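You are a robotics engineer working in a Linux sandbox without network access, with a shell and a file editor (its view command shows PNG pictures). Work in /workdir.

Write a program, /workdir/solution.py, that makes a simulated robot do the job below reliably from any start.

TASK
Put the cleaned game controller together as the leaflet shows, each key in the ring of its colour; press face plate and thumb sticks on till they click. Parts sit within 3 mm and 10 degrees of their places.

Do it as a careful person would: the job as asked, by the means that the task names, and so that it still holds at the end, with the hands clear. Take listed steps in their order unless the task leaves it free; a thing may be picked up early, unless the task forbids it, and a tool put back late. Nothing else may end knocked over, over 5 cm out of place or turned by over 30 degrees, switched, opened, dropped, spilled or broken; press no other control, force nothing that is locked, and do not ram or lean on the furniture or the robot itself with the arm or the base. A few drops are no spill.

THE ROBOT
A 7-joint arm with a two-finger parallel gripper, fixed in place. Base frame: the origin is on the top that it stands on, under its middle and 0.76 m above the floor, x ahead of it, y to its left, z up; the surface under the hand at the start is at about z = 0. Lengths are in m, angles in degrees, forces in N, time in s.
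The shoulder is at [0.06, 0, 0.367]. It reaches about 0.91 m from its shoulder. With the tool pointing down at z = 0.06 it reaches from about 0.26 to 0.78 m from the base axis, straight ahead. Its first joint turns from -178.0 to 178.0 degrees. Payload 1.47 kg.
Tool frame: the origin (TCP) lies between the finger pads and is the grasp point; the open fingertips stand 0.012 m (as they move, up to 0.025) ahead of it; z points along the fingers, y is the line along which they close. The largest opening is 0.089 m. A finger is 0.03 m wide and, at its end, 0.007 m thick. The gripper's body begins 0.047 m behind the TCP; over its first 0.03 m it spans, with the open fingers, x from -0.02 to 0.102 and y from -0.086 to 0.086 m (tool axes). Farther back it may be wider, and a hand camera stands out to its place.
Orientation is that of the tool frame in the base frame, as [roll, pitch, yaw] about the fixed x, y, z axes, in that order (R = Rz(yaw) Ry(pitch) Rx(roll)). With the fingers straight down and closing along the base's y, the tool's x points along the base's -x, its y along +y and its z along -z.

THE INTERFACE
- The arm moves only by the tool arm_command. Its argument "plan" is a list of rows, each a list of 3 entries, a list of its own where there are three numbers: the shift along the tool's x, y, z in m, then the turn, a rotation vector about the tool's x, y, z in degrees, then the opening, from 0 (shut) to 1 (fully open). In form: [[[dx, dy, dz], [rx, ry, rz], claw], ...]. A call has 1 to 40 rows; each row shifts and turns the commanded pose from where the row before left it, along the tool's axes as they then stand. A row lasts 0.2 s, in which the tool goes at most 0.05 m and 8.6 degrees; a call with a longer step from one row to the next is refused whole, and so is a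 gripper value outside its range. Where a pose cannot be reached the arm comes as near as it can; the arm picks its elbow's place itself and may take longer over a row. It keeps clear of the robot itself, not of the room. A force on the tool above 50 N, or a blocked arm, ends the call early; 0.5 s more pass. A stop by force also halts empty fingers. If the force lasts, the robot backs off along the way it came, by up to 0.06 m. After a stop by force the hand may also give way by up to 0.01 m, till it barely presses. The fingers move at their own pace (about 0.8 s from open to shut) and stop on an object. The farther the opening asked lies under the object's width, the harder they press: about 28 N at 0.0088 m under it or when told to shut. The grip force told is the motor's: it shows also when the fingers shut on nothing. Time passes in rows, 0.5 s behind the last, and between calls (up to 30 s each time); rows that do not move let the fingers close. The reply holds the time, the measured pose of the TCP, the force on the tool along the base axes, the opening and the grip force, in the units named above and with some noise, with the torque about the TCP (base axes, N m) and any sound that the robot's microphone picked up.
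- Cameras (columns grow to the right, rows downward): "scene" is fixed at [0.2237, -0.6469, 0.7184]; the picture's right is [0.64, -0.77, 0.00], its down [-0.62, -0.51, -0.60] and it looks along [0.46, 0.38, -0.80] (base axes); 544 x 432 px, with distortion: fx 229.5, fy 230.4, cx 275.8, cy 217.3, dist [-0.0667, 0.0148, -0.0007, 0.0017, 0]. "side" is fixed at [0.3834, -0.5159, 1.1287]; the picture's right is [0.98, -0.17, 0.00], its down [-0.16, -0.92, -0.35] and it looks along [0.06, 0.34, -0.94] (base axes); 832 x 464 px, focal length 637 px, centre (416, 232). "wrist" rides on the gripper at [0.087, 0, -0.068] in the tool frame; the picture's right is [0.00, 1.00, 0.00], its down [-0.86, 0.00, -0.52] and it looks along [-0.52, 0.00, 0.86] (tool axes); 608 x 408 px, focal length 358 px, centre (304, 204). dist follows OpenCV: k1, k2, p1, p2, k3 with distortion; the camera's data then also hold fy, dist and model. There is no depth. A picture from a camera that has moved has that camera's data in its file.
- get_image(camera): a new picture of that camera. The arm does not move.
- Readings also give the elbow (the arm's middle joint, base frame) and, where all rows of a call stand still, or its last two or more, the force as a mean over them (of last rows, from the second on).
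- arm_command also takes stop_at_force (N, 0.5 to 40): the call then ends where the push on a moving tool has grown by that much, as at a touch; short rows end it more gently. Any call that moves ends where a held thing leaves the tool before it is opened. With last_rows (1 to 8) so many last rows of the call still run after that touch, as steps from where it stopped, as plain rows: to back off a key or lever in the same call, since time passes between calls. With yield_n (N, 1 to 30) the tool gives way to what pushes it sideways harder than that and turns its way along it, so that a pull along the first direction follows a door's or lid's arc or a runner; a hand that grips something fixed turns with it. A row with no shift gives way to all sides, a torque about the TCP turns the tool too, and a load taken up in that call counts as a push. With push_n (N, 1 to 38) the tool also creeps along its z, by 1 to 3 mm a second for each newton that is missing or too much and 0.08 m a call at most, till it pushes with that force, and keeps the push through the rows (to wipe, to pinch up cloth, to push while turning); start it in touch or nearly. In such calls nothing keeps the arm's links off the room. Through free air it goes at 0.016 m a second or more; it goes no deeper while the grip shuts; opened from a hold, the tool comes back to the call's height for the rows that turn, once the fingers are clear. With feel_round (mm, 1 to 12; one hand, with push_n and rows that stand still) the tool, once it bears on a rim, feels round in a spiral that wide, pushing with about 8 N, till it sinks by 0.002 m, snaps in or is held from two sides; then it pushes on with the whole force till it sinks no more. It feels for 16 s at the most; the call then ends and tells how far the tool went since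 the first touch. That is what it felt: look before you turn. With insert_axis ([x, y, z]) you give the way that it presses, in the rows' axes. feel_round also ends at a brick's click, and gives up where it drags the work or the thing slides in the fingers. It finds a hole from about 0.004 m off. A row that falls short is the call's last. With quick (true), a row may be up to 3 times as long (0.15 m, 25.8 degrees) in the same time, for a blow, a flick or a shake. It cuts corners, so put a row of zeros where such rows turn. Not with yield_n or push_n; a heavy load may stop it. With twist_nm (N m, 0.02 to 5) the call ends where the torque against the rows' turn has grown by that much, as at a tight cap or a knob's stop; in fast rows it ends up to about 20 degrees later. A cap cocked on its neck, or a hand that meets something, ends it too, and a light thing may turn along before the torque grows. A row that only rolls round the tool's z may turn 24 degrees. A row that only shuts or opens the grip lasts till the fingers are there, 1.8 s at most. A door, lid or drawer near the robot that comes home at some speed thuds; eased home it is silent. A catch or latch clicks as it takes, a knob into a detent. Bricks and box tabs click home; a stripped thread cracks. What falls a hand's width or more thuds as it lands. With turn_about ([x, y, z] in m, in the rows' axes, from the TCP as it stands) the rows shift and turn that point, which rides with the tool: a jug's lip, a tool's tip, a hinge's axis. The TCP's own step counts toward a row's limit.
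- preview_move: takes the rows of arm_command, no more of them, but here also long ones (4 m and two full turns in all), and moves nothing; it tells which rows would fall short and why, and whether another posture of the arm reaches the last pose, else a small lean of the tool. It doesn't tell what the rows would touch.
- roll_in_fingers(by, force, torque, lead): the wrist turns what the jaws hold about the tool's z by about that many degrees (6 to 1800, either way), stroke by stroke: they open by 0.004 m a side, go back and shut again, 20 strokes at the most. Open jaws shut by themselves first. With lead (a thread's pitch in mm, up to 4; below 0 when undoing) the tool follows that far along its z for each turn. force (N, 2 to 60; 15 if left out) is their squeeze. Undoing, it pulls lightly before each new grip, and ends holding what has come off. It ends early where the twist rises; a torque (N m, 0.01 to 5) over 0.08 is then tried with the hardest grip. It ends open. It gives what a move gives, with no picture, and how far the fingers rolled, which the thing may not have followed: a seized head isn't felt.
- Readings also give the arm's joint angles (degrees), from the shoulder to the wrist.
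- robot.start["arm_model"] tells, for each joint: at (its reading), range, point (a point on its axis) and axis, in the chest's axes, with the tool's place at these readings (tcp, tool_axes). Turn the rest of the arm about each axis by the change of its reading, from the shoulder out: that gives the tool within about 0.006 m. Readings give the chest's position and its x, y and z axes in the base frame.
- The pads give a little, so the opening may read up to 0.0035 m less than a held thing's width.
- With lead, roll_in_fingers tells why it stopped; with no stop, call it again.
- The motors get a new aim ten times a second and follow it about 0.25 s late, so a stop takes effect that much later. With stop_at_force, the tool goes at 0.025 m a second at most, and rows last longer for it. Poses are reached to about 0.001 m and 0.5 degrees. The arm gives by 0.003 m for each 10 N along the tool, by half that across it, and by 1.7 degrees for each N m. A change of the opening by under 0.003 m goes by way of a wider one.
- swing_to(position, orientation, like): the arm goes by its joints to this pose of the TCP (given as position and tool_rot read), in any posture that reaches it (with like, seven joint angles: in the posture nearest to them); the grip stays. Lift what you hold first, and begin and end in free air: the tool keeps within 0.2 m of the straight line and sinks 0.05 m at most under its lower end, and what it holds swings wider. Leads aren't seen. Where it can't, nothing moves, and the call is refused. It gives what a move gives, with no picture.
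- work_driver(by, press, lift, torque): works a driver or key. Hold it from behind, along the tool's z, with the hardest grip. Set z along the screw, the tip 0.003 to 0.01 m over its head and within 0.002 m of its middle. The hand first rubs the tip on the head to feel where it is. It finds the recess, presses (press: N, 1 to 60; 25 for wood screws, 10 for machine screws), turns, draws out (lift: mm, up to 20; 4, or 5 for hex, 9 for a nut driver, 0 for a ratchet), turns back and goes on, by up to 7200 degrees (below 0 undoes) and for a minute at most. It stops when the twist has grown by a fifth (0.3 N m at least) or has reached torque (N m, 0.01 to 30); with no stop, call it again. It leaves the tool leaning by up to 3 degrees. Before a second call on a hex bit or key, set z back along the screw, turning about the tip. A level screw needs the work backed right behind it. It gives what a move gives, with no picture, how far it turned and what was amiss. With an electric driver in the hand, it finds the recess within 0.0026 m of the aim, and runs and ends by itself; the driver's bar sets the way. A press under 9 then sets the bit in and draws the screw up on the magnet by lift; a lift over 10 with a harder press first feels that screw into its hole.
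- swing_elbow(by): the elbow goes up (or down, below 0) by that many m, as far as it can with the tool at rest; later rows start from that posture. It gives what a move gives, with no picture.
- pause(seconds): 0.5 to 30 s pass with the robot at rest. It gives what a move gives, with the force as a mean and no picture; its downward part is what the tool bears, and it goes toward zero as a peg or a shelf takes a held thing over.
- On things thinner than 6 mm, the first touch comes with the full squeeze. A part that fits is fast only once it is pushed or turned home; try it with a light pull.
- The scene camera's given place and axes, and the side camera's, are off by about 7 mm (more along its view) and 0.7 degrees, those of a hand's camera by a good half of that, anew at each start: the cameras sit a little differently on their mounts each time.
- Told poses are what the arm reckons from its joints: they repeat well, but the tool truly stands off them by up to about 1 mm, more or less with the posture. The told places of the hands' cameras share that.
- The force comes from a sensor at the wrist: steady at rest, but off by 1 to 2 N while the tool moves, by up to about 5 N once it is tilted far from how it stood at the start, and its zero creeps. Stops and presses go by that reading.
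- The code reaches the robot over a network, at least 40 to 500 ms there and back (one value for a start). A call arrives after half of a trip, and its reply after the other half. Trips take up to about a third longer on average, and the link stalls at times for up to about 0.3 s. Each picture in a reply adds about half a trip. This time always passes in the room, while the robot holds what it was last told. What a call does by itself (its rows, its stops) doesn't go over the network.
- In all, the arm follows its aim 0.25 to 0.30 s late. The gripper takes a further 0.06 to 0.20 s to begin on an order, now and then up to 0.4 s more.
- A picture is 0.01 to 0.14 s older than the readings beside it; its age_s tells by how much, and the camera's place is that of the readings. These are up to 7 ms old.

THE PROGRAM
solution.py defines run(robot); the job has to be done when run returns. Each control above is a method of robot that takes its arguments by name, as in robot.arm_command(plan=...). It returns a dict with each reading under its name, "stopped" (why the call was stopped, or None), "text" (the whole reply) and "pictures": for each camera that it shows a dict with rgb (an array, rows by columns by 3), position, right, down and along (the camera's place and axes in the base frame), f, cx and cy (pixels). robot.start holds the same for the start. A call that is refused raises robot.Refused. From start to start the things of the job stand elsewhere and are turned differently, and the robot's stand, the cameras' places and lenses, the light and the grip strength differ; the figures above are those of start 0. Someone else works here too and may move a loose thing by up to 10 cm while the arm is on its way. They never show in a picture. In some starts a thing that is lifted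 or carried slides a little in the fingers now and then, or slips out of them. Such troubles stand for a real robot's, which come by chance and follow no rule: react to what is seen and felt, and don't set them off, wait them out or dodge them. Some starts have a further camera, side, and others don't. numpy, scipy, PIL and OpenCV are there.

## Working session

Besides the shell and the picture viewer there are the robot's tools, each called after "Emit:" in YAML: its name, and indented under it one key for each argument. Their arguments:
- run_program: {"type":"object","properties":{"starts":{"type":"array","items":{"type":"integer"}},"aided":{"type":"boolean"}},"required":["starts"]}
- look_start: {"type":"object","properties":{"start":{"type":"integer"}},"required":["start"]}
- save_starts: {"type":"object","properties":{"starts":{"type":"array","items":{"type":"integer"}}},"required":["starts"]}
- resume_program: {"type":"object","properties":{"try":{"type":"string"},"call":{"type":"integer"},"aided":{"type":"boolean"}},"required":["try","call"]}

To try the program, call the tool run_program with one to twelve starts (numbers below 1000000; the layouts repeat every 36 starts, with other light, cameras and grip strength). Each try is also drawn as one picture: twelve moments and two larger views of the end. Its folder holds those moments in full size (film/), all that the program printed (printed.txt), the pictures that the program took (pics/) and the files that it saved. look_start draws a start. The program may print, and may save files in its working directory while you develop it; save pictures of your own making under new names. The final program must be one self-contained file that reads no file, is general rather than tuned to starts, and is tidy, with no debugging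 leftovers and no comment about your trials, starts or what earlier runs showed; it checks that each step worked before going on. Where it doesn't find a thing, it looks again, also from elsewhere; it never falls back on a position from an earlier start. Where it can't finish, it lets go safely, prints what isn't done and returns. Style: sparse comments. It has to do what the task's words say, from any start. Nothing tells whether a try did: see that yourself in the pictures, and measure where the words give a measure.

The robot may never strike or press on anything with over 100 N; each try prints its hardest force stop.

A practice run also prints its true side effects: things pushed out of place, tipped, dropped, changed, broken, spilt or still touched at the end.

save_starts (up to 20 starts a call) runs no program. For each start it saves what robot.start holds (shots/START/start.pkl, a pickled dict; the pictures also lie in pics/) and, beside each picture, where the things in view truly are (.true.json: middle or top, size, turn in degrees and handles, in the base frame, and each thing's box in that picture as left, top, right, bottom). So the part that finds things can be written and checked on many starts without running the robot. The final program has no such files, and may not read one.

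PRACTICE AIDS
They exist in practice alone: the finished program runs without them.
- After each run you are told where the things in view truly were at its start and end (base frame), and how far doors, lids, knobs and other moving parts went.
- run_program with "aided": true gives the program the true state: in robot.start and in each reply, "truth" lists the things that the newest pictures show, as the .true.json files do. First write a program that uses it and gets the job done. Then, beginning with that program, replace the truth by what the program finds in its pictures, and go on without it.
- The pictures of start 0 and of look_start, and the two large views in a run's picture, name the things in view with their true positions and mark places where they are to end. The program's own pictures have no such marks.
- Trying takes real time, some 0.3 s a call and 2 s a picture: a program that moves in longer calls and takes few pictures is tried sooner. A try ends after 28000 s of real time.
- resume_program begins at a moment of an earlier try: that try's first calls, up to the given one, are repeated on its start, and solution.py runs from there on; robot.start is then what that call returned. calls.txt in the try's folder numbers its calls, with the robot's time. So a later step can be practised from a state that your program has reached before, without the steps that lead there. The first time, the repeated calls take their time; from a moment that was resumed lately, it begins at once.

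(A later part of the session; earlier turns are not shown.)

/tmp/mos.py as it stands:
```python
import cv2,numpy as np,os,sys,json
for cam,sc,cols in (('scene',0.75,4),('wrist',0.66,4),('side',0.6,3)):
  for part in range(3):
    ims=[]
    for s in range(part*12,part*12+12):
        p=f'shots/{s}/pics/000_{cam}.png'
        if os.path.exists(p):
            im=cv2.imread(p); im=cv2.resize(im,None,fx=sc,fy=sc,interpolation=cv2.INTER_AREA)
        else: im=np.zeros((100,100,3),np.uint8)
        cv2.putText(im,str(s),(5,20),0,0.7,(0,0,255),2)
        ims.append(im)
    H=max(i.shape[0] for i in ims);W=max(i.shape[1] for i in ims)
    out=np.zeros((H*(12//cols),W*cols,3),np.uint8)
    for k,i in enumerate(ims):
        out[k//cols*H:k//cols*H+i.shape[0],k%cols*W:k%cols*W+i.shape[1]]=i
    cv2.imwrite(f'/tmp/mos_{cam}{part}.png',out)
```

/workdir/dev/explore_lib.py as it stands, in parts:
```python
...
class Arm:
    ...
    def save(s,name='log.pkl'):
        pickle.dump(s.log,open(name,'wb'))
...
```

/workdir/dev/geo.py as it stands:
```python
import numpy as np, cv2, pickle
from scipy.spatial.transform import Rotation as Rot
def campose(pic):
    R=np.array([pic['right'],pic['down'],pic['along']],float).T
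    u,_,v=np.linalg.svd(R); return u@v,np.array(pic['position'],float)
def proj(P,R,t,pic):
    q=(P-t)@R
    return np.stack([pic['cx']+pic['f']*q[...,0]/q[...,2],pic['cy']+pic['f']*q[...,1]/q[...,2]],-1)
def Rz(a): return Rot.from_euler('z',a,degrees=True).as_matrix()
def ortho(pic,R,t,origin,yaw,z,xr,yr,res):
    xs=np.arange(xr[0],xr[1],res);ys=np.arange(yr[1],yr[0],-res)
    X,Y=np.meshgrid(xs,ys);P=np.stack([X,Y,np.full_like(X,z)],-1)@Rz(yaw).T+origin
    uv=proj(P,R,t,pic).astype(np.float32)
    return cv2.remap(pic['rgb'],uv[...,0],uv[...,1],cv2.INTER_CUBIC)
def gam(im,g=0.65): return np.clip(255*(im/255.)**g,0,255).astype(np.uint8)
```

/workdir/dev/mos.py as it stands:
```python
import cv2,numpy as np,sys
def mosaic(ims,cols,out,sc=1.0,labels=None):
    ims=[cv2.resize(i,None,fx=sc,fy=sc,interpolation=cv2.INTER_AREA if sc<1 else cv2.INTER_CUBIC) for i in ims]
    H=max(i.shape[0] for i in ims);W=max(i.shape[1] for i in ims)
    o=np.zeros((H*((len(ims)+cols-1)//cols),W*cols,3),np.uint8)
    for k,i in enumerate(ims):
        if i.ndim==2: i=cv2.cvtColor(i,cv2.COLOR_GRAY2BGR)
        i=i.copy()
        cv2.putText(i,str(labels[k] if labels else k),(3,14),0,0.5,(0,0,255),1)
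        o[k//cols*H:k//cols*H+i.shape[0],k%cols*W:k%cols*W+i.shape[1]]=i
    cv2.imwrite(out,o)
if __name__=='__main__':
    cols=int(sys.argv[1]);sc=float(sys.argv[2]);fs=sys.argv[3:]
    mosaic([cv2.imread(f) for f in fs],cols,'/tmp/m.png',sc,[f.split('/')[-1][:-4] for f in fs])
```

View /tmp/m.png

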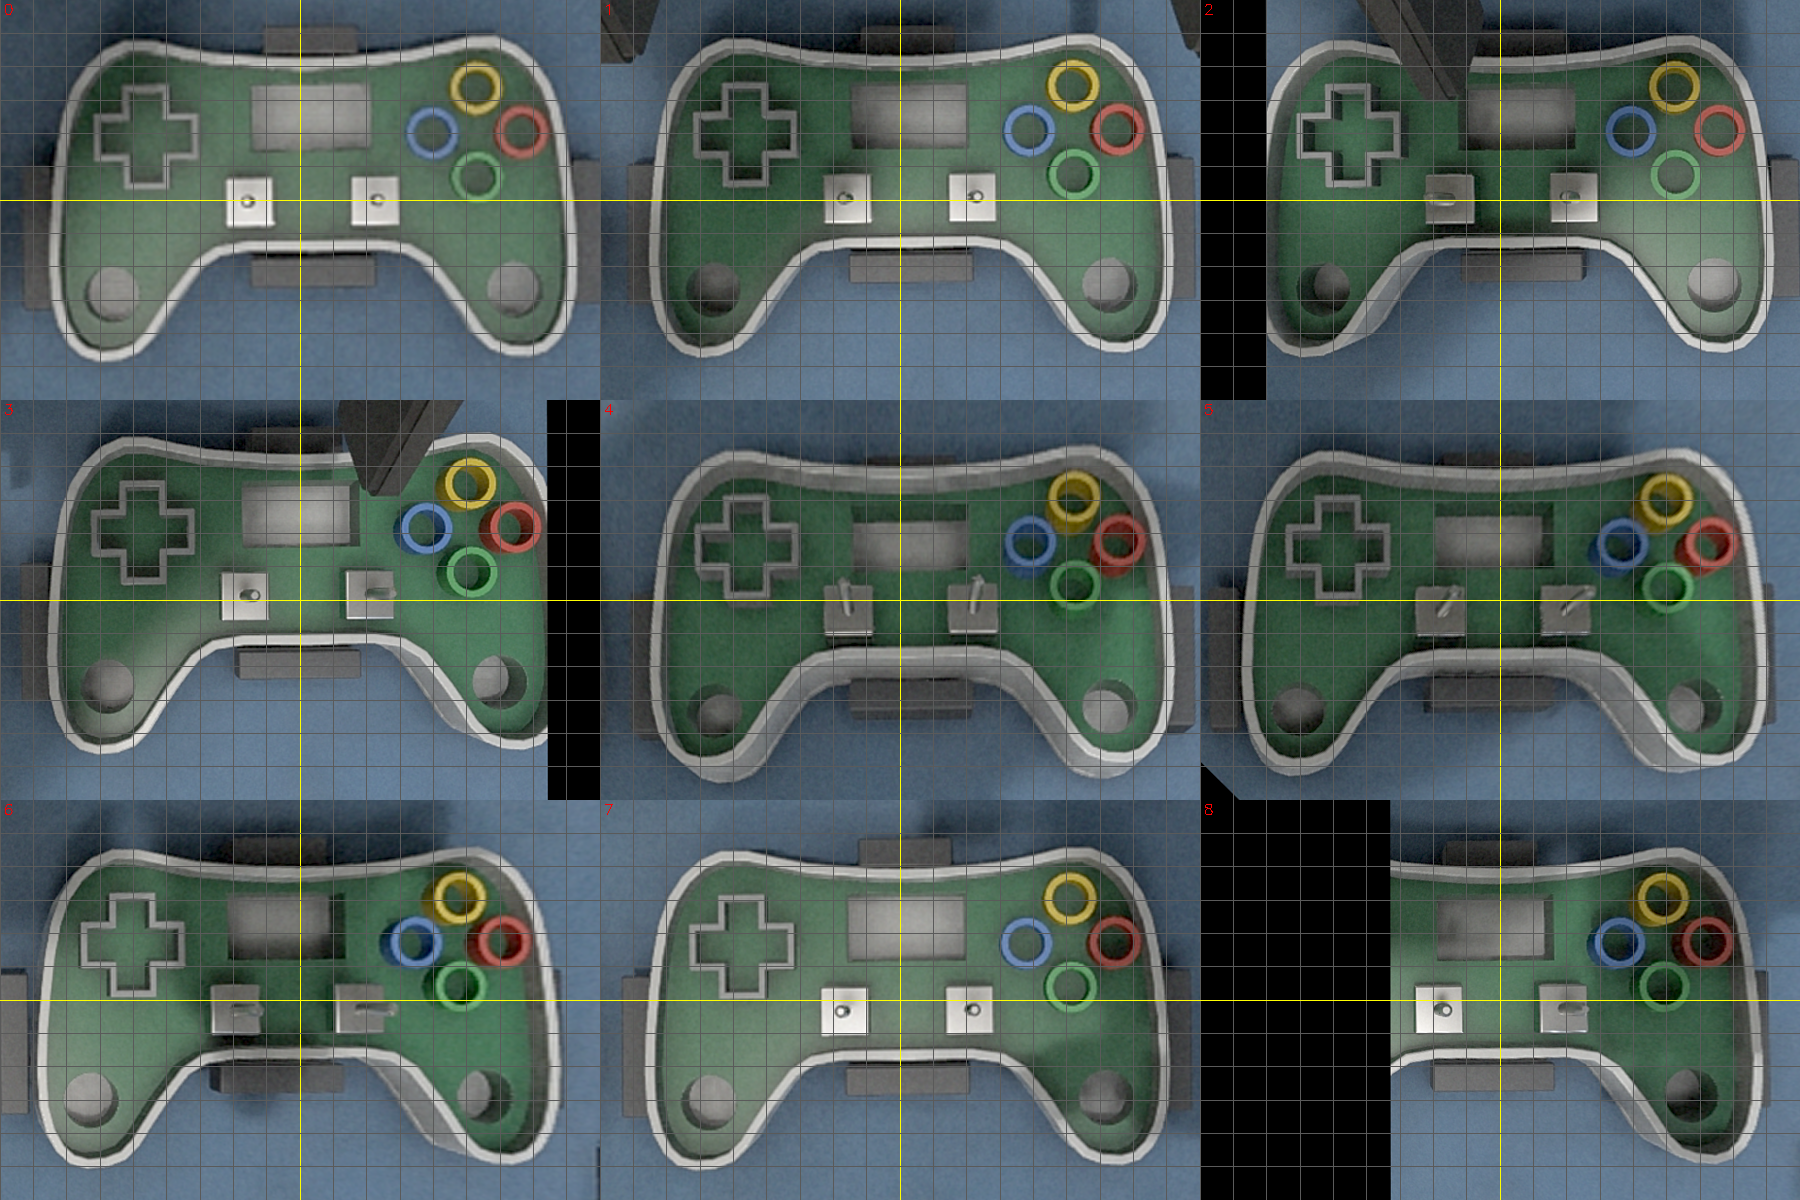

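```bash
cd /workdir; cat > dev/fit1.py <<'E'
import sys; sys.path.insert(0,'dev')
from geo import *
from mos import mosaic
from scipy.optimize import least_squares
from scipy.ndimage import map_coordinates, gaussian_filter1d
L=pickle.load(open('runs/004_start2/log.pkl','rb'))[:9]
def circ(c,r,z,n=28,sign=1):
    a=np.arange(n)*2*np.pi/n; N=np.stack([np.cos(a),np.sin(a),0*a],1)
    return np.array([c[0],c[1],z])+r*N, N*sign
def poly(V,z,ts=(.2,.4,.6,.8),sign=1):
    V=np.array(V,float);P=[];N=[]
    for a,b in zip(V,np.roll(V,-1,0)):
        d=(b-a)/np.linalg.norm(b-a)
        for t in ts: P.append([*(a+(b-a)*t),z]);N.append([d[1]*sign,-d[0]*sign,0])
    return np.array(P),np.array(N)
def cross(c,a,b): return np.array([(a,-b),(a,b),(b,b),(b,a),(-b,a),(-b,b),(-a,b),(-a,-b),(-b,-b),(-b,-a),(b,-a),(b,-b)])+c
def rect(c,a,b): return np.array([(a,-b),(a,b),(-a,b),(-a,-b)])+c
names=dict(kx=50,ky=19.5,kd=13.5,ro=7.8,ri=6.0,rz=28,cx=-50,cy=19.5,ca=15.8,cb=6.9,cai=14,cbi=5.1,cz=28,px=19,py=-1,pa=7,pz=26,wx=62,wy=-28.5,wr=8.5,bz=21,by=24.5,ba=18.5,bb=10.5)
def model(m):
    G=[]
    for d in ((1,0),(0,1),(-1,0),(0,-1)):
        c=(m['kx']+m['kd']*d[0],m['ky']+m['kd']*d[1])
        G+=[circ(c,m['ro'],m['rz'])+(1,),circ(c,m['ri'],m['rz'],sign=-1)+(1,)]
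    c=(m['cx'],m['cy'])
    G+=[poly(cross(c,m['ca'],m['cb']),m['cz'])+(1,),poly(cross(c,m['cai'],m['cbi']),m['cz'],sign=-1)+(1,)]
    for s in (1,-1):
        G+=[poly(rect((s*m['px'],m['py']),m['pa'],m['pa']),m['pz'])+(1,),circ((s*m['wx'],m['wy']),m['wr'],m['bz'])+(0,)]
    G+=[poly(rect((0,m['by']),m['ba'],m['bb']),m['bz'],ts=np.linspace(.1,.9,9))+(0,)]
    return np.vstack([g[0] for g in G])/1000,np.vstack([g[1] for g in G]),np.concatenate([np.full(len(g[0]),g[2]) for g in G])
def measure(img,uv,n,kind,rng):
    s=np.arange(-rng-1.5,rng+1.51,0.25)
    X=(uv[:,None,:]+s[None,:,None]*n[:,None,:]).astype(np.float32)
    v=cv2.remap(img,X[...,0],X[...,1],cv2.INTER_CUBIC,borderMode=cv2.BORDER_REPLICATE)
    gV=-gaussian_filter1d(v.max(2),2,axis=1,order=1)
    gC=np.linalg.norm(gaussian_filter1d(v,2,axis=1,order=1),axis=2)
    g=np.where(kind[:,None]==1,gV,gC)
    sc=np.where((g>=np.roll(g,1,1))&(g>=np.roll(g,-1,1))&(abs(s)<=rng),g*np.exp(-.5*(s/rng)**2),0)
    i=sc.argmax(1).clip(1,len(s)-2);k=np.arange(len(i))
    a,b,c=g[k,i-1],g[k,i],g[k,i+1]
    off=s[i]+0.25*0.5*(a-c)/np.minimum(a-2*b+c,-1e-6)
    ok=(sc[k,i]>0.8)&(uv[:,0]>4)&(uv[:,0]<603)&(uv[:,1]>4)&(uv[:,1]<403)
    return off,ok,b
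if __name__=='__main__':
    O=np.array([0.4905,-0.0825,0]);Rs=Rz(-45)
    views=[]
    init=[(4,.5),(3.3,1),(3.3,.5),(2.4,1.5),(3.5,-2.5),(1.5,-2.7),(-.5,-2.5),(2.3,-2.5),(.5,-3)]
    for (k,r),d in zip(L,init):
        pic=r['pictures']['wrist'];R,t=campose(pic);a=r['arm']
        Rt=Rot.from_euler('xyz',a['tool_rot'],degrees=True).as_matrix()
        views.append(dict(pic=pic,img=pic['rgb'].astype(np.float32),R=Rs.T@R,t=Rs.T@(t-O)-np.array([*d,0])/1000,Rt=Rt,pt=np.array(a['position'])))
    keys=list(names);nk=len(keys)
    Rm0=Rot.from_euler('xyz',[-31.07,0,90],degrees=True).as_matrix()
    x=np.r_[[names[k] for k in keys],np.zeros(6*len(views)),86.7,0,-67,0,0,0,0,0,0,0,0]
    def vp(x,i):
        v=views[i];d=x[nk+6*i:nk+6*i+6]
        return v['R']@Rot.from_rotvec(d[3:],degrees=True).as_matrix(),v['t']+d[:3]/1000
    for it,rng in enumerate([3,3,2.5,2,1.5,1.5,1.2]):
        P,N,kind=model(dict(zip(keys,x)));obs=[]
        for i,v in enumerate(views):
            R,t=vp(x,i);uv=proj(P,R,t,v['pic']);T=np.cross(N,[0,0,1]);tv=proj(P+T*1e-4,R,t,v['pic'])-uv
            n=np.stack([tv[:,1],-tv[:,0]],1);n/=np.linalg.norm(n,axis=1)[:,None]
            n*=np.sign(((proj(P+N*1e-4,R,t,v['pic'])-uv)*n).sum(1))[:,None]
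            off,ok,g=measure(v['img'],uv,n,kind,rng);obs.append((uv+off[:,None]*n,n,ok))
        def res(x,split=False):
            m=dict(zip(keys,x));P,_,_=model(m);r=[];e=x[nk+6*len(views):];pr=[]
            Rm=Rm0@Rot.from_rotvec(e[3:6],degrees=True).as_matrix()
            for i,v in enumerate(views):
                R,t=vp(x,i);q,n,ok=obs[i]
                r.append((((proj(P,R,t,v['pic'])-q)*n).sum(1)+e[10]*kind)[ok]/0.25)
                Rw=Rz(-45+e[9])@R;tw=Rz(-45+e[9])@t+O+e[6:9]/1000*[1,1,0]
                pr.append(np.r_[(tw-v['pt']-v['Rt']@e[:3]/1000)*1000/0.3,Rot.from_matrix((v['Rt']@Rm).T@Rw).as_rotvec(degrees=True)/0.08])
            if split: return r,pr
            return np.concatenate(r+pr+[[(m['kx']+m['cx'])*0,(m['py']+1)*10,e[8]]])
        x=least_squares(res,x,loss='soft_l1').x
        r,pr=res(x,True);print(it,[round(float(np.median(abs(a))*.25),2) for a in r],[len(a) for a in r])
    print({k:round(float(v),2) for k,v in zip(keys,x)});print(np.round(x[nk+6*len(views):],2))
    print(np.round(np.array(pr)*[.3,.3,.3,.08,.08,.08],2))
    pickle.dump([vp(x,i) for i in range(9)],open('/tmp/poses.pkl','wb'))
    ims=[]
    for i,v in enumerate(views):
        R,t=vp(x,i);im=cv2.resize(gam(v['pic']['rgb'])[...,::-1],None,fx=3,fy=3,interpolation=cv2.INTER_CUBIC)
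        uv=proj(model(dict(zip(keys,x)))[0],R,t,v['pic'])
        for p in uv: cv2.circle(im,tuple(np.round((p+.5)*3-.5).astype(int).tolist()),1,(255,0,255),-1)
        cv2.imwrite(f'/tmp/v{i}.png',im)
E
python3 dev/fit1.py
```

```text
0 [0.14, 0.14, 0.17, 0.19, 0.14, 0.14, 0.12, 0.15, 0.29] [444, 426, 375, 380, 423, 438, 442, 437, 250]
1 [0.14, 0.12, 0.11, 0.12, 0.11, 0.11, 0.1, 0.12, 0.12] [444, 444, 444, 444, 444, 444, 443, 444, 320]
2 [0.14, 0.11, 0.11, 0.12, 0.11, 0.11, 0.1, 0.12, 0.11] [444, 444, 444, 444, 444, 443, 443, 444, 320]
3 [0.14, 0.11, 0.11, 0.12, 0.11, 0.11, 0.1, 0.12, 0.11] [444, 444, 444, 444, 444, 442, 443, 444, 320]
4 [0.13, 0.11, 0.11, 0.12, 0.11, 0.1, 0.1, 0.12, 0.11] [444, 444, 442, 444, 440, 439, 440, 444, 320]
5 [0.13, 0.11, 0.11, 0.12, 0.11, 0.11, 0.1, 0.12, 0.11] [444, 444, 441, 444, 440, 439, 440, 444, 320]
6 [0.13, 0.1, 0.1, 0.11, 0.1, 0.1, 0.1, 0.11, 0.11] [444, 439, 436, 440, 435, 432, 436, 440, 318]
{'kx': 50.01, 'ky': 19.21, 'kd': 13.5, 'ro': 7.64, 'ri': 5.67, 'rz': 23.67, 'cx': -50.0, 'cy': 19.11, 'ca': 15.75, 'cb': 6.95, 'cai': 13.97, 'cbi': 5.16, 'cz': 23.5, 'px': 19.0, 'py': -1.0, 'pa': 7.06, 'pz': 23.39, 'wx': 61.96, 'wy': -28.88, 'wr': 8.58, 'bz': 18.06, 'by': 24.26, 'ba': 18.63, 'bb': 9.75}
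[ 8.717e+01  1.350e+00 -6.393e+01 -4.100e-01  2.400e-01  5.000e-01
  8.000e-02  1.250e+00  0.000e+00  6.000e-02  1.100e-01]
[[-0.    0.02 -0.14 -0.04  0.01  0.04]
 [ 0.08  0.14  0.13  0.07  0.02  0.  ]
 [ 0.06 -0.04 -0.21  0.02  0.06 -0.04]
 [-0.12 -0.13 -0.16 -0.03 -0.02 -0.05]
 [-0.07  0.07 -0.06 -0.03  0.03  0.06]
 [ 0.01 -0.38  0.15  0.01  0.06  0.01]
 [ 0.08  0.2  -0.15 -0.09 -0.06 -0.02]
 [-0.04  0.02  0.23  0.03 -0.02 -0.02]
 [-0.   -0.01  0.25  0.03 -0.08  0.03]]
```

```bash
cd /workdir; cat > dev/fit2.py <<'E'
import sys; sys.path.insert(0,'dev')
from fit1 import *
poses=pickle.load(open('/tmp/poses.pkl','rb'))
pic=L[1][1]['pictures']['wrist'];R,t=poses[1]
res=0.0001
im=gam(ortho(pic,R,t,np.zeros(3),0,0.0245,(-.085,.085),(-.055,.055),res))[...,::-1].copy()
for x in range(-80,90,10): cv2.line(im,(int((x+85)*10),0),(int((x+85)*10),1100),(0,255,255) if x==0 else (60,60,60),1)
for y in range(-50,60,10): cv2.line(im,(0,int((55-y)*10)),(1700,int((55-y)*10)),(0,255,255) if y==0 else (60,60,60),1)
cv2.imwrite('/tmp/m.png',im)
E
python3 dev/fit2.py
```

```text
(no output)
```

View /tmp/m.png

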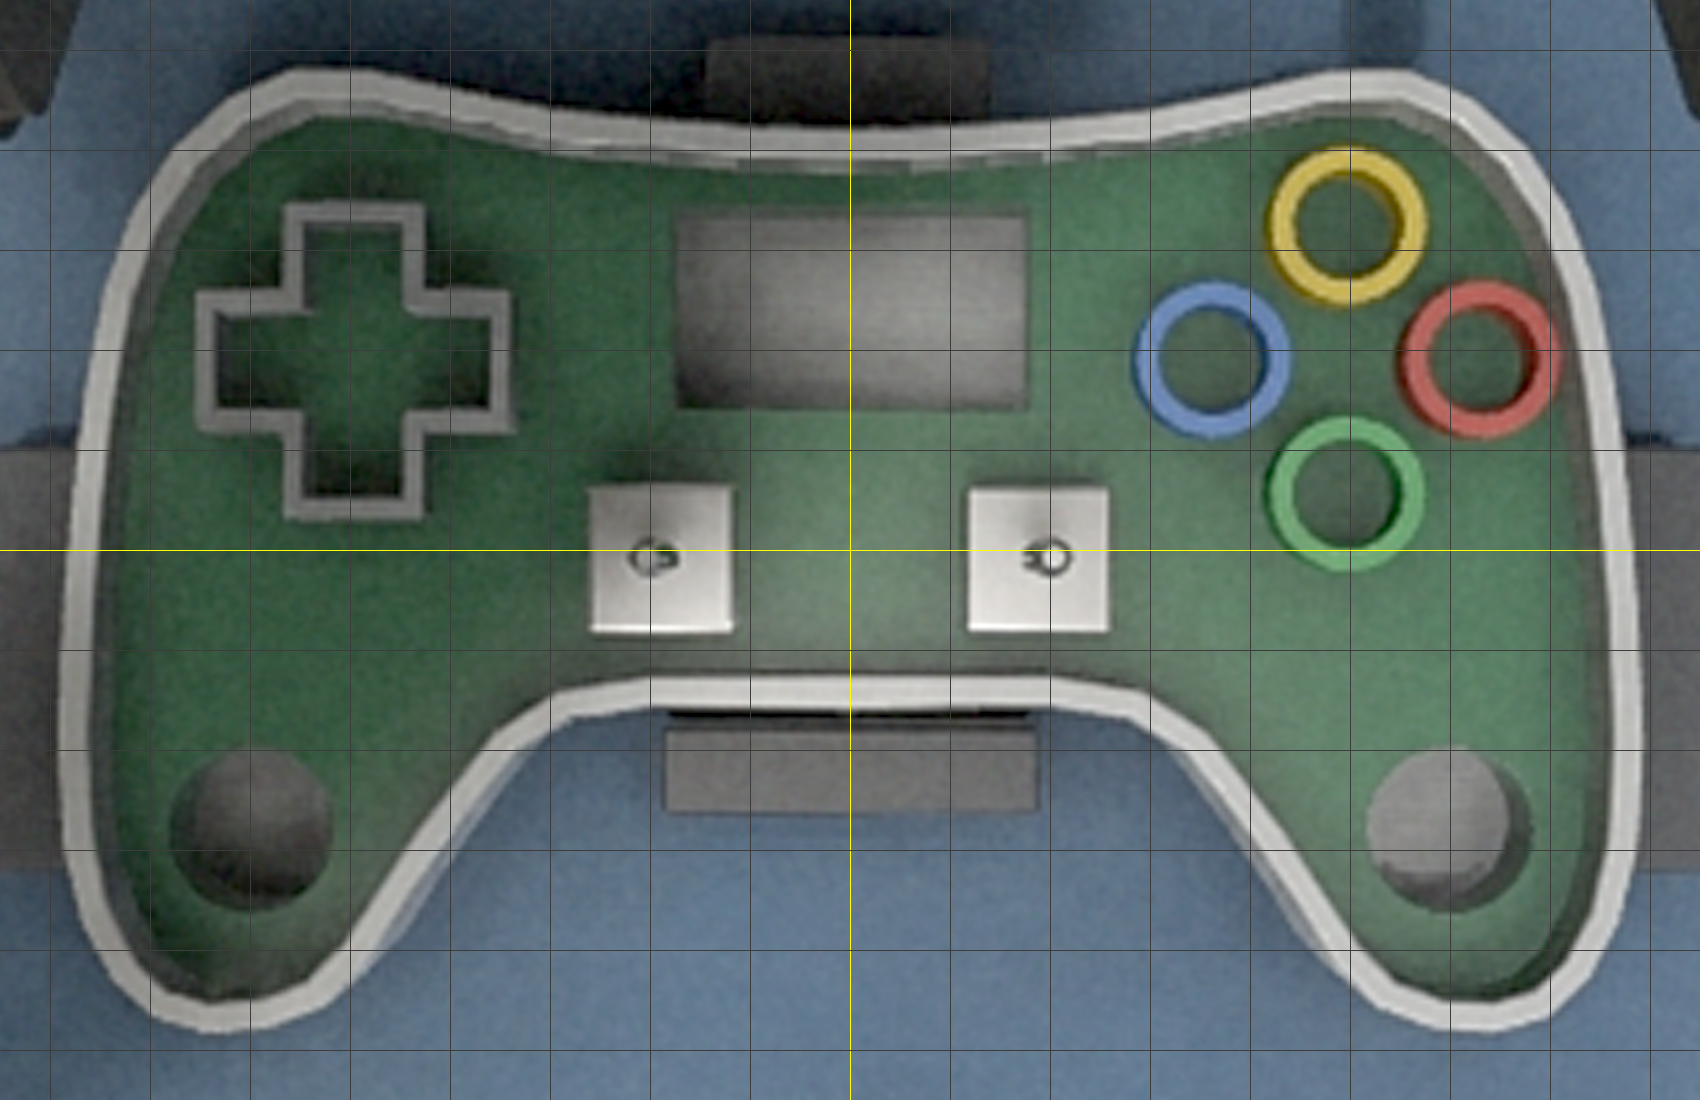

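```bash
cd /workdir; cat > dev/fit3.py <<'E'
import sys; sys.path.insert(0,'dev')
from fit1 import *
poses=pickle.load(open('/tmp/poses.pkl','rb'))
H0=np.array([(0,42.3),(10,42.5),(20,43.0),(30,44.0),(40,46.3),(50,48.2),(56,48.2),(62,45.4),(68,40.2),(72,33.5),(74.6,26),(76.4,17.5),(77.6,9),(78.6,-2),(79.3,-14),(79.3,-22),(78.8,-29),(77.6,-35),(74.5,-42),(70,-46.5),(64,-48.4),(58,-47.8),(52.5,-45.6),(47.5,-41),(43.5,-34.5),(38.5,-27),(33.5,-20),(28,-16.8),(20,-15.8),(0,-15.8)])
def outline(H):
    V=np.vstack([H[::-1],H[1:-1]*[-1,1]]);return V
def band(H,z,w):
    P,N=poly(outline(H),z,ts=(.125,.375,.625,.875))
    return np.vstack([P,P-N*w])/1000,np.vstack([N,-N])
def fitm(model,x,imgs,poses,rngs,prior=None,kindv=1):
    for rng in rngs:
        P,N=model(x);obs=[]
        for pic,(R,t) in zip(imgs,poses):
            uv=proj(P,R,t,pic);T=np.cross(N,[0,0,1]);tv=proj(P+T*1e-4,R,t,pic)-uv
            n=np.stack([tv[:,1],-tv[:,0]],1);n/=np.linalg.norm(n,axis=1)[:,None]
            n*=np.sign(((proj(P+N*1e-4,R,t,pic)-uv)*n).sum(1))[:,None]
            off,ok,g=measure(pic['rgb'].astype(np.float32),uv,n,np.full(len(P),kindv),rng);obs.append((uv+off[:,None]*n,n,ok))
        def res(x):
            P,_=model(x)
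            return np.concatenate([(((proj(P,R,t,pic)-q)*n).sum(1)+0.1*kindv)[ok]/0.2 for pic,(R,t),(q,n,ok) in zip(imgs,poses,obs)]+([prior(x)] if prior else []))
        x=least_squares(res,x,loss='cauchy').x
    print('med',np.median(abs(res(x)))*.2)
    return x
if __name__=='__main__':
    pics=[r['pictures']['wrist'] for k,r in L]
    x=fitm(lambda x:band(x[2:].reshape(-1,2),x[0],x[1]),np.r_[24.5,3,H0.ravel()],pics,poses,[3,2,1.5,1.2],lambda x:np.r_[(x[2:]-H0.ravel())/0.7,x[2]*100,x[-2]*100])
    print(x[:2]);H=x[2:].reshape(-1,2);print(np.round(H,2).tolist());np.save('/tmp/H.npy',H)
    for z0 in (7,9,11):
      y=fitm(lambda y:(lambda a,b:(np.vstack([a[0],b[0]])/1000,np.vstack([a[1],b[1]])))(circ((62,-28.9),8.5,y[0]),circ((-62,-28.9),8.5,y[0])),np.array([z0*1.]),pics,poses,[1.5,1.2,1]);print('well',y)
      y=fitm(lambda y:(lambda a:(a[0]/1000,a[1]))(poly(rect((0,24.2),18.6,10.2),y[0],ts=np.linspace(.1,.9,9))),np.array([z0*1.]),pics,poses,[1.5,1.2,1]);print('bay',y)
    for i in (1,7,2,3,4,6):
      y=fitm(lambda y:(lambda a:(a[0]/1000,a[1]))(poly(rect((y[0],y[1]),y[2],y[3]),18.06,ts=np.linspace(.1,.9,9))),np.array([0,24.2,18.6,10.2]),pics[i:i+1],poses[i:i+1],[1.5,1.2,1],kindv=0);print('baytop',i,y)
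    ims=[]
    for i in (2,3,4,5,6,8):
        R,t=poses[i];pic=pics[i];S=6
        im=cv2.resize(gam(pic['rgb'],.5)[...,::-1],None,fx=S,fy=S,interpolation=cv2.INTER_CUBIC)
        for s in (1,-1):
            for z in (23.4,30,35,37):
                p=proj(np.array([19*s,-1,z])/1000,R,t,pic);cv2.circle(im,tuple(np.round((p+.5)*S-.5).astype(int).tolist()),2,(255,0,255),-1)
        for zz,col in ((18.06,(0,0,255)),(9,(0,255,255))):
          for p in proj(poly(rect((0,24.2),18.6,10.5),zz,ts=np.linspace(0,1,9))[0]/1000,R,t,pic): cv2.circle(im,tuple(np.round((p+.5)*S-.5).astype(int).tolist()),2,col,-1)
        c=((proj(np.array([0,12,23])/1000,R,t,pic)+.5)*S).astype(int)
        ims.append(cv2.getRectSubPix(im,(800,600),(float(c[0]),float(c[1]))))
    mosaic(ims,2,'/tmp/m.png')
E
python3 dev/fit3.py
```

```text
med 0.11130716997179937
[23.91579184  2.73447585]
[[0.0, 42.05], [9.67, 42.29], [20.08, 43.1], [30.01, 44.03], [39.79, 46.02], [48.13, 47.91], [55.89, 48.03], [62.35, 45.23], [67.64, 40.45], [71.91, 34.02], [74.8, 26.02], [76.53, 16.89], [77.6, 8.45], [78.76, -3.74], [79.28, -14.08], [79.43, -20.28], [78.79, -30.0], [76.9, -37.54], [73.82, -43.21], [70.0, -46.73], [64.72, -48.31], [58.42, -47.83], [52.99, -45.76], [48.58, -41.3], [43.13, -32.82], [39.23, -27.3], [33.63, -20.26], [28.13, -16.82], [19.74, -15.5], [-0.0, -15.66]]
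med 0.4905027573570137
well [6.84253401]
med 0.25976408881528257
bay [8.06233574]
med 0.19289124904101831
well [10.39423535]
med 0.19174794742028795
bay [10.15142172]
med 0.1906348998065929
well [10.39408256]
med 0.19188665540875266
bay [10.15095622]
med 0.14155566196639033
baytop 1 [-0.3098747  24.40397283 18.24689373  9.96787148]
med 0.06731907145410546
baytop 7 [-4.55137871e-03  2.45333132e+01  1.78863320e+01  1.00498420e+01]
med 0.11993641289289383
baytop 2 [-0.03054946 24.18832601 18.65268135  9.5960783 ]
med 0.06071377781635874
baytop 3 [-1.19526747e-02  2.41302676e+01  1.86249065e+01  9.70968325e+00]
med 0.1547474045269032
baytop 4 [ 0.30452082 24.99015438 18.14172729 10.47987848]
med 0.0908907797072917
baytop 6 [ 0.08780992 24.43622235 18.59955113  9.8267108 ]
```

View /tmp/m.png

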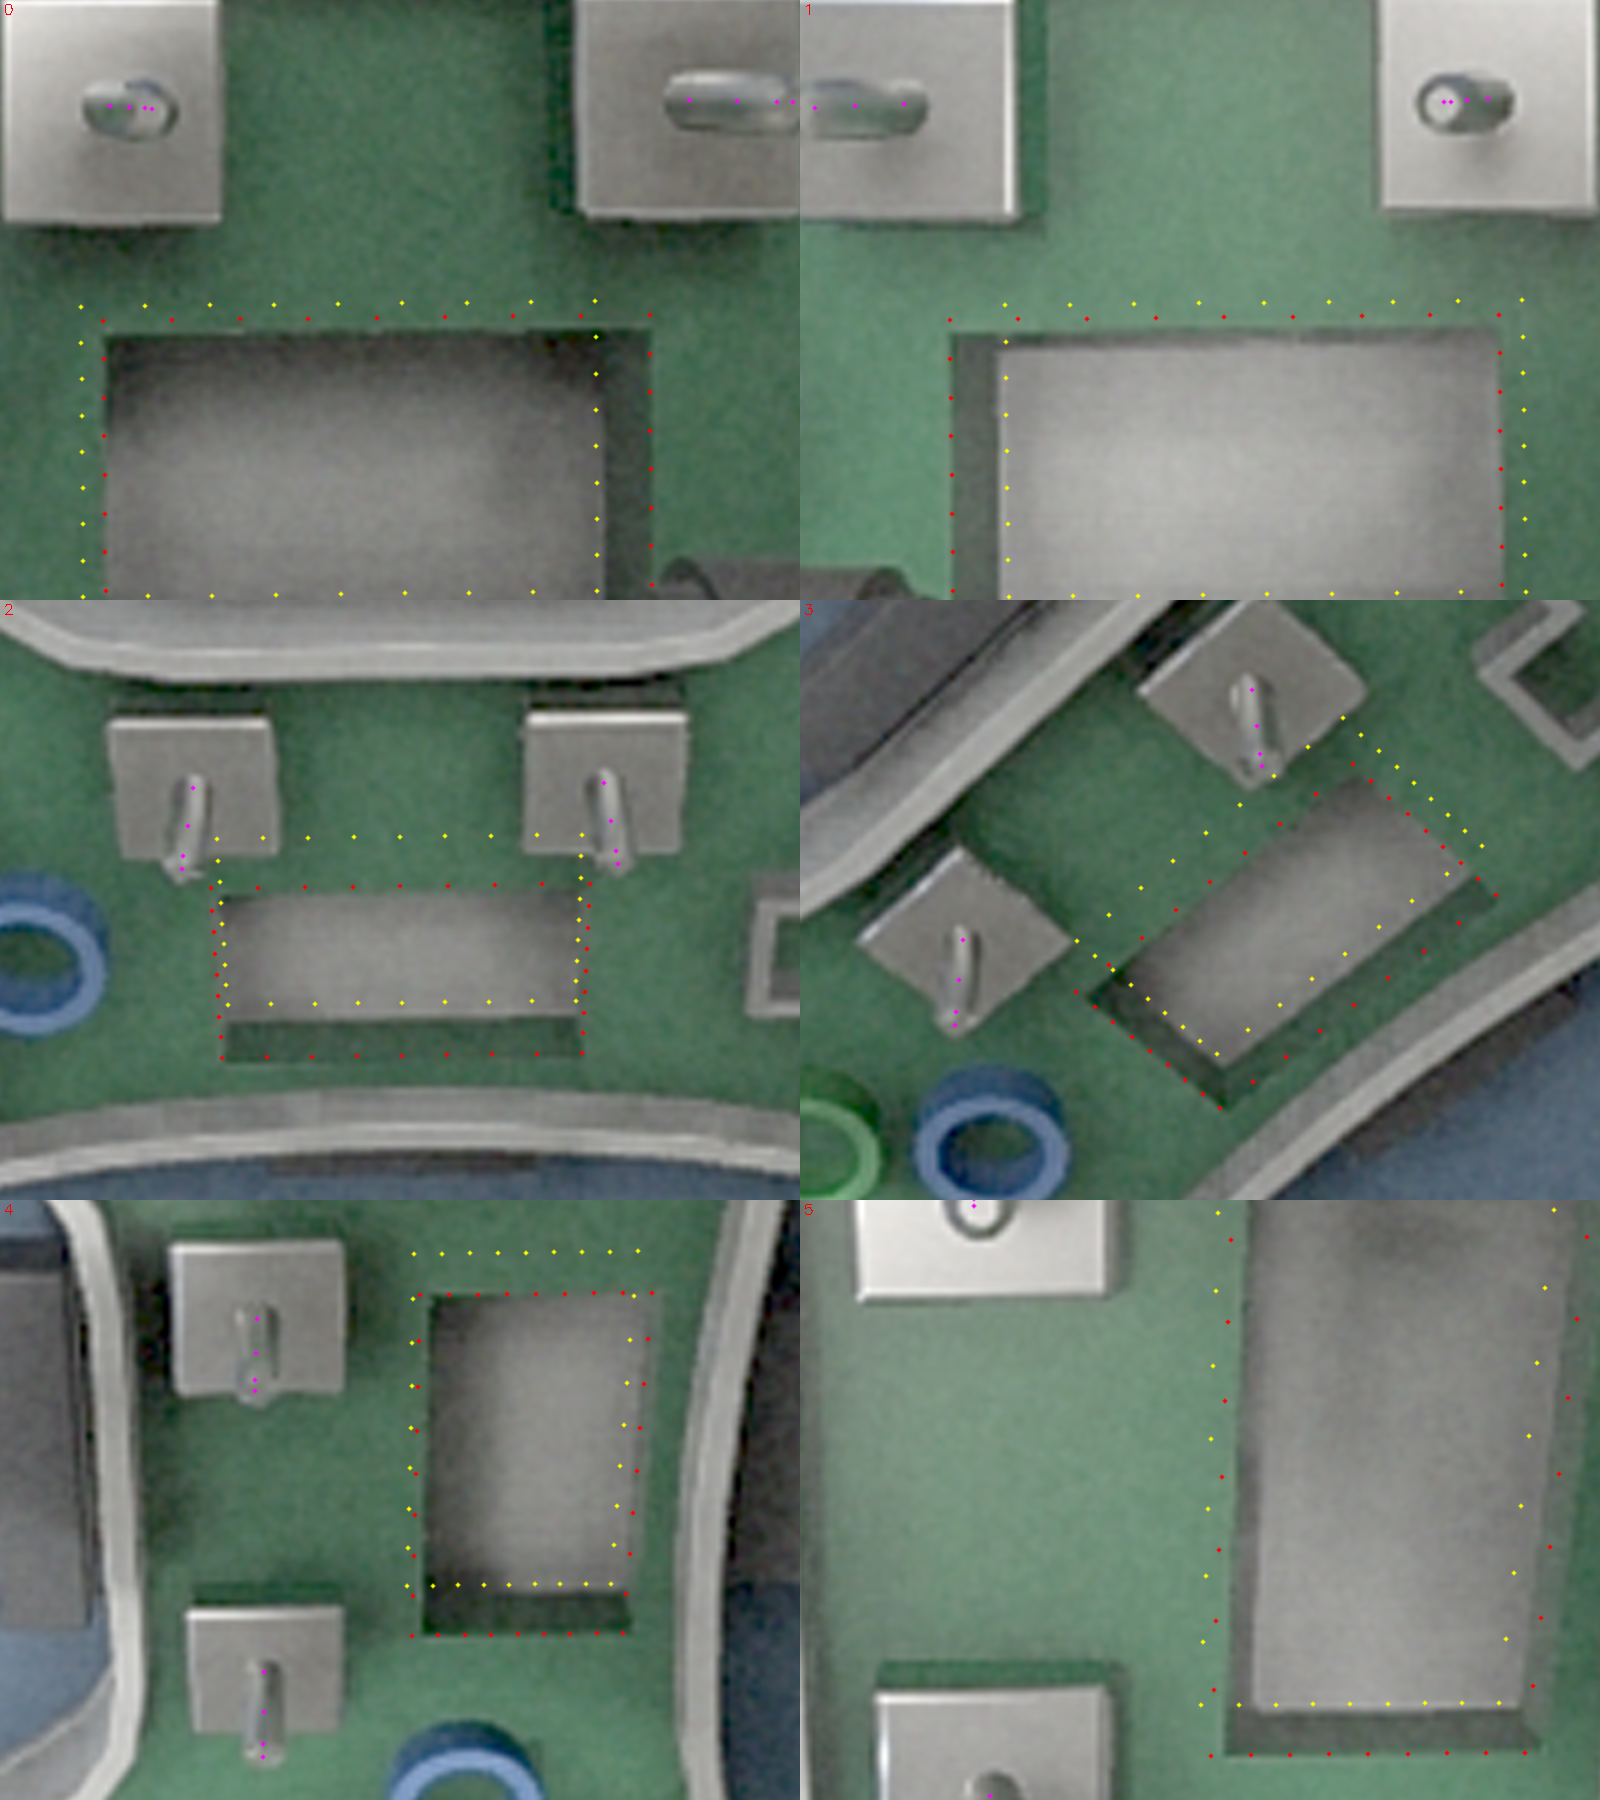

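```bash
cd /workdir; grep -oh '{"name": "leaflet"[^}]*}' shots/*/pics/*.true.json | head -3;  python3 - <<'E'
import json,glob,numpy as np
for s in range(36):
    T={}
    for f in glob.glob(f'shots/{s}/pics/*.true.json'):
        for t in json.load(open(f))['things']: T[t['name']]=t
    if 'blue work mat' not in T: continue
    mat=T['blue work mat']
    a=np.radians(mat['yaw']);R=np.array([[np.cos(a),np.sin(a)],[-np.sin(a),np.cos(a)]])
    print(s,'base',np.round(R@(-np.array(mat['centre'][:2]))*1000),[(n[:9],np.round(R@(np.array(t['centre'][:2])-mat['centre'][:2])*1000).tolist()) for n,t in T.items() if not any(w in n for w in ('key','motor','stick','battery','mat','shell','plate','tare'))])
E
cat > dev/explore_lib.py <<'E'
import numpy as np, pickle, json
from scipy.spatial.transform import Rotation as Rot
def down(yaw, tilt=0.0):
    return Rot.from_euler('z', yaw, degrees=True).as_matrix() @ np.diag([-1.,1,-1]) @ Rot.from_euler('y', tilt, degrees=True).as_matrix()
class Arm:
    def __init__(s, robot):
        s.r=robot; s.log=[]; s.claw=1.0; s.take(robot.start); s.sync()
    def sync(s): s.cp=s.p.copy(); s.cR=s.R.copy()
    def take(s, rep):
        s.last=rep; s.p=np.array(rep['position'],float); s.R=Rot.from_euler('xyz',rep['tool_rot'],degrees=True).as_matrix(); return rep
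    def rows(s,p,R,claw,step=0.045,turn=8.0):
        p0=s.cp; R0=s.cR
        rv=Rot.from_matrix(R0.T@R).as_rotvec()
        n=int(max(1,np.ceil(np.linalg.norm(p-p0)/step),np.ceil(np.degrees(np.linalg.norm(rv))/turn)))
        out=[]
        for i in range(n):
            Ri=R0@Rot.from_rotvec(rv*i/n).as_matrix()
            out.append([(Ri.T@(p-p0)/n).tolist(),np.degrees(rv/n).tolist(),claw])
        return out
    def say(s,tag,p,R,rep):
        print(tag,np.round(s.p*1000,1),'err',np.round((s.p-p)*1000,1),np.round(Rot.from_matrix(R.T@s.R).as_rotvec(degrees=True),1),'F',rep['contact_force'],'w',rep['width'],rep['grip_force'],'t',rep['time'],rep['stopped'],np.round(rep['joint angles']).astype(int),{k:v for k,v in rep.items() if k not in ('stopped','text','time','position','tool_rot','contact_force','moment','width','grip_force','joint angles','elbow',"joints allow a turn about the tool's z of",'chest position','chest axes','truth','pictures')} or '')
    def go(s,p=None,R=None,claw=None,step=0.045,still=0,**kw):
        p=s.cp if p is None else np.array(p,float); R=s.cR if R is None else R
        if claw is not None: s.claw=claw
        rows=s.rows(p,R,s.claw,step)+[[[0,0,0],[0,0,0],s.claw]]*still
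        for i in range(0,len(rows),40):
            rep=s.take(s.r.arm_command(plan=rows[i:i+40],**kw))
        s.cp,s.cR=p,R
        s.say('go',p,R,rep)
        if rep['stopped']: s.sync()
        return rep
    def swing(s,p,R,like):
        rep=s.take(s.r.swing_to(position=list(map(float,p)),orientation=Rot.from_matrix(R).as_euler('xyz',degrees=True).tolist(),like=like))
        s.cp,s.cR=np.array(p,float),R; s.say('swing',p,R,rep)
    def snap(s,tag,cam='wrist'):
        rep=s.r.get_image(camera=cam); rep['arm']={k:v for k,v in s.last.items() if k!='pictures'}
        s.log.append((tag,rep)); return rep
    def save(s,name='log.pkl'):
        pickle.dump(s.log,open(name,'wb'))
    def aim(s,target,dist,yaw,tilt=31.2):
        R=down(yaw,tilt)
        cam=np.array([0.087,0,-0.068]); al=np.array([-0.5183,0,0.8552])
        return np.array(target)-R@(cam+al*dist),R
E
cat > /tmp/body.py <<'E'
def run(robot):
    a=Arm(robot)
    P=np.array([0.36,-0.26,0.15])
    a.swing(P,down(45),[-36,10,0,130,0,50,100])
    for c in (1,0.75,0.5,0.3,0.2,0.12,0.0):
        a.go(claw=c,still=3); a.snap(('finger',c))
    for c in (0.0,0.12,0.2,0.3,0.45,0.6,0.8,1.0):
        a.go([0.36,-0.26,0.034],claw=c,still=3)
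        a.go([0.36,-0.26,0.0],step=0.002,stop_at_force=3)
        a.go(still=3)
    a.go([0.36,-0.26,0.10],claw=0.2)
    for yaw in (45,90,135,180,225,270):
        a.go([0.42,-0.36,0.12],down(yaw),still=2); a.snap(('hand',yaw),'scene')
    a.go([0.42,-0.36,0.12],down(135),claw=1)
    for tag,t,d,y,tl in (('key',[0.437,-0.33,0.01],0.125,135,0),('key',[0.437,-0.33,0.01],0.14,135,-25),('motor',[0.528,-0.397,0.007],0.125,100,0),('motor',[0.528,-0.397,0.007],0.15,100,-25),('stick',[0.636,-0.213,0.018],0.16,20,0),('stick',[0.636,-0.213,0.018],0.18,20,-22)):
        p,R=a.aim(t,d,y,tl); a.go(np.r_[a.cp[:2],0.1]);a.go(np.r_[p[:2],0.1],R); a.go(p,R,still=2); a.snap(tag)
    a.go(np.r_[a.cp[:2],0.15])
    a.go([0.50,-0.40,0.2],down(45,0))
    a.go([0.60,-0.50,0.2],down(45,-25),still=2); a.snap('leaflet')
    a.save()
E
cat dev/explore_lib.py /tmp/body.py > solution.py
```

```text
0 base [-255. -245.] [('measuring', [-6.0, 235.0]), ('kitchen s', [245.0, 240.0])]
2 base [-405. -295.] []
8 base [-355. -296.] []
14 base [-305. -295.] [('controlle', [495.0, 55.0])]
18 base [-255. -245.] [('measuring', [-5.0, 235.0]), ('kitchen s', [245.0, 240.0])]
19 base [-305. -245.] [('measuring', [-4.0, 235.0]), ('kitchen s', [245.0, 240.0])]
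21 base [-355. -296.] [('measuring', [-5.0, 234.0]), ('orange ha', [-78.0, 23.0])]
24 base [-405. -245.] [('measuring', [-6.0, 235.0])]
26 base [-405. -295.] []
28 base [-255. -295.] [('right ben', [334.0, -197.0]), ('controlle', [495.0, 55.0])]
29 base [-355. -195.] [('measuring', [-5.0, 235.0])]
31 base [-355. -296.] []
33 base [-305. -245.] []
```

Emit:
run_program:
  starts: [2]
  aided: true

```text
start 2: the program ran to its end; ended at 103 s after 81 calls; force stops 0; side effects: none; picture: runs/005_start2/film.png
truly, at the start (base frame, m): rumble motor middle [0.648, -0.264, 0.013], turned 56.0 degrees; rumble motor middle [0.528, -0.397, 0.007], turned -167.0 degrees; orange battery middle [0.628, -0.341, 0.01], turned 76.0 degrees; yellow push key middle [0.437, -0.33, 0.01], turned 6.0 degrees; red push key middle [0.296, 0.011, 0.016], turned 179.0 degrees; green push key middle [0.671, -0.355, 0.01], turned -142.0 degrees; blue push key middle [0.479, 0.078, 0.016], turned 1.0 degrees; cross key middle [0.728, -0.17, 0.016], turned -133.0 degrees; face plate middle [0.362, 0.046, 0.011], turned -45.0 degrees; thumb stick middle [0.636, -0.213, 0.018], turned 167.0 degrees; thumb stick middle [0.717, -0.211, 0.018], turned -44.0 degrees; controller shell middle [0.491, -0.082, 0.022], turned -45.0 degrees; blue work mat middle [0.495, -0.078, 0.008], turned -45.0 degrees
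truly, at the end (base frame, m): rumble motor middle [0.648, -0.264, 0.013], turned 56.0 degrees; rumble motor middle [0.528, -0.397, 0.007], turned -167.0 degrees; orange battery middle [0.628, -0.341, 0.01], turned 76.0 degrees; yellow push key middle [0.402, -0.249, 0.01], turned 5.0 degrees; red push key middle [0.296, 0.011, 0.016], turned 179.0 degrees; green push key middle [0.671, -0.355, 0.01], turned -142.0 degrees; blue push key middle [0.479, 0.078, 0.016], turned 1.0 degrees; cross key middle [0.728, -0.17, 0.016], turned -133.0 degrees; face plate middle [0.362, 0.046, 0.011], turned -45.0 degrees; thumb stick middle [0.636, -0.213, 0.018], turned 167.0 degrees; thumb stick middle [0.717, -0.211, 0.018], turned -44.0 degrees; controller leaflet middle [0.884, -0.389, 0.133], turned -45.0 degrees; right bench drawer middle [0.592, -0.454, -0.127], slid to 0.0 (shut 0.0, open 0.31); kitchen scale tare button middle [0.816, -0.181, 0.019], slid to -0.0 (shut 0.0, open 0.002)
truly, parts that move: right bench drawer slides from 0 (shut) to 310 (open) mm: 0 at the start, 0 to 0 on the way, 0 at the end; left bench drawer slides from 0 (shut) to 310 (open) mm: 0 at the start, 0 to 0 on the way, 0 at the end; kitchen scale tare button slides from 0 (shut) to 2 (open) mm: -0 at the start, -0 to -0 on the way, -0 at the end
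5.8   63.6] err [-0.2  0.4  0.6] [ 0.1 -0.  -0.1] F [0.0, 0.2, 0.2] w 0.0883 0.0 t 79.7 None [-49  50   9  88  -6  68   7] {'mean force': [0.36, -0.13, -0.21]}
go [ 442.4 -335.7  100.1] err [-0.8  0.5  0.1] [ 0.1  0.1 -0.1] F [0.2, 0.1, 0.4] w 0.0883 0.1 t 80.7 None [-49  45   9  89  -5  71   6] 
go [ 522.7 -374.5  100.2] err [-1.4  0.6  0.2] [ 0.1 -0.5  0.1] F [0.3, 0.4, -0.3] w 0.0883 0.1 t 82.5 None [-42  42   3  96  -2  42  42] 
go [ 523.5 -374.8   46. ] err [-0.6  0.3  0.1] [-0.1  0.  -0. ] F [0.1, 0.2, 0.2] w 0.0883 0.0 t 84.0 None [-41  48   2  95  -2  37  43] {'mean force': [0.42, 0.02, -0.02]}
go [ 523.3 -374.3  100.7] err [-0.8  0.8  0.7] [-0.1  0.  -0. ] F [0.1, 0.3, 0.1] w 0.0883 0.1 t 85.2 None [-40  42   2  97  -2  42  42] 
go [ 530.3 -413.    99.8] err [-0.7  0.8 -0.2] [-0.1  0.1 -0.1] F [0.1, 0.4, -0.3] w 0.0883 0.0 t 86.8 None [-49  71   8  43   6  88  33] 
go [ 531.1 -413.4   65.8] err [0.1 0.4 0.3] [-0.1  0.2 -0.1] F [0.0, 0.3, 0.3] w 0.0883 0.1 t 88.0 None [-49  75   7  40   6  86  32] {'mean force': [0.4, -0.01, -0.17]}
go [ 529.9 -412.6   99.8] err [-1.1  1.2 -0.2] [ 0.2  0.1 -0.1] F [0.0, 0.0, 0.2] w 0.0883 0.1 t 89.7 None [-49  70   7  44   7  87  33] 
go [ 638.3 -211.8   99.6] err [-1.5 -0.2 -0.4] [ 0.2 -0.1  0.3] F [-0.1, -0.4, 0.1] w 0.0883 0.0 t 92.5 None [-10  46 -12  90  12  45 133] 
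go [ 639.1 -211.4   87.3] err [-0.7  0.2  0.5] [ 0.1 -0.1  0. ] F [0.0, 0.5, 0.0] w 0.0883 0.0 t 94.5 None [-10  47 -12  90  13  44 132] {'mean force': [0.13, 0.3, 0.1]}
go [ 638.7 -210.9  101.3] err [-1.1  0.7  1.3] [ 0.1 -0.1  0. ] F [0.2, 0.3, -0.1] w 0.0883 0.1 t 95.5 None [-10  46 -12  90  12  45 132] 
go [ 599.6 -225.9  101.3] err [-0.7  0.1  1.3] [-0.1 -0.1 -0.2] F [0.2, 0.4, 0.0] w 0.0883 0.1 t 96.8 None [-32  36   8 113  36  19 101] 
go [ 600.  -225.3   96. ] err [-0.3  0.7  0.7] [-0.2 -0.1 -0.3] F [0.1, 0.4, 0.2] w 0.0883 0.0 t 98.0 None [-32  36   8 113  36  19 101] {'mean force': [0.12, 0.33, 0.13]}
go [ 598.8 -225.1  150.2] err [-1.5  0.9  0.2] [-0.2  0.  -0.2] F [0.4, 0.1, -0.4] w 0.0883 0.2 t 99.2 None [-30  29   5 115  33  25 105] 
go [ 499.  -399.8  201.1] err [-1.   0.2  1.1] [ 0.1 -0.1 -0.2] F [-0.1, 0.0, -0.1] w 0.0883 0.0 t 100.8 None [-36  31  -8  96   5  53  89] 
go [ 587.5 -488.3  200.8] err [-12.5  11.7   0.8] [-0.1  2.7 -0.2] F [-0.1, 0.2, 0.6] w 0.0883 0.1 t 102.5 None [-50  73   2  24  20  85  83] {'out of reach, approached as far as the arm can': 'row 4 (row 4: the arm is stretched; short by 0.016 m and 3.0 degrees)'}
```

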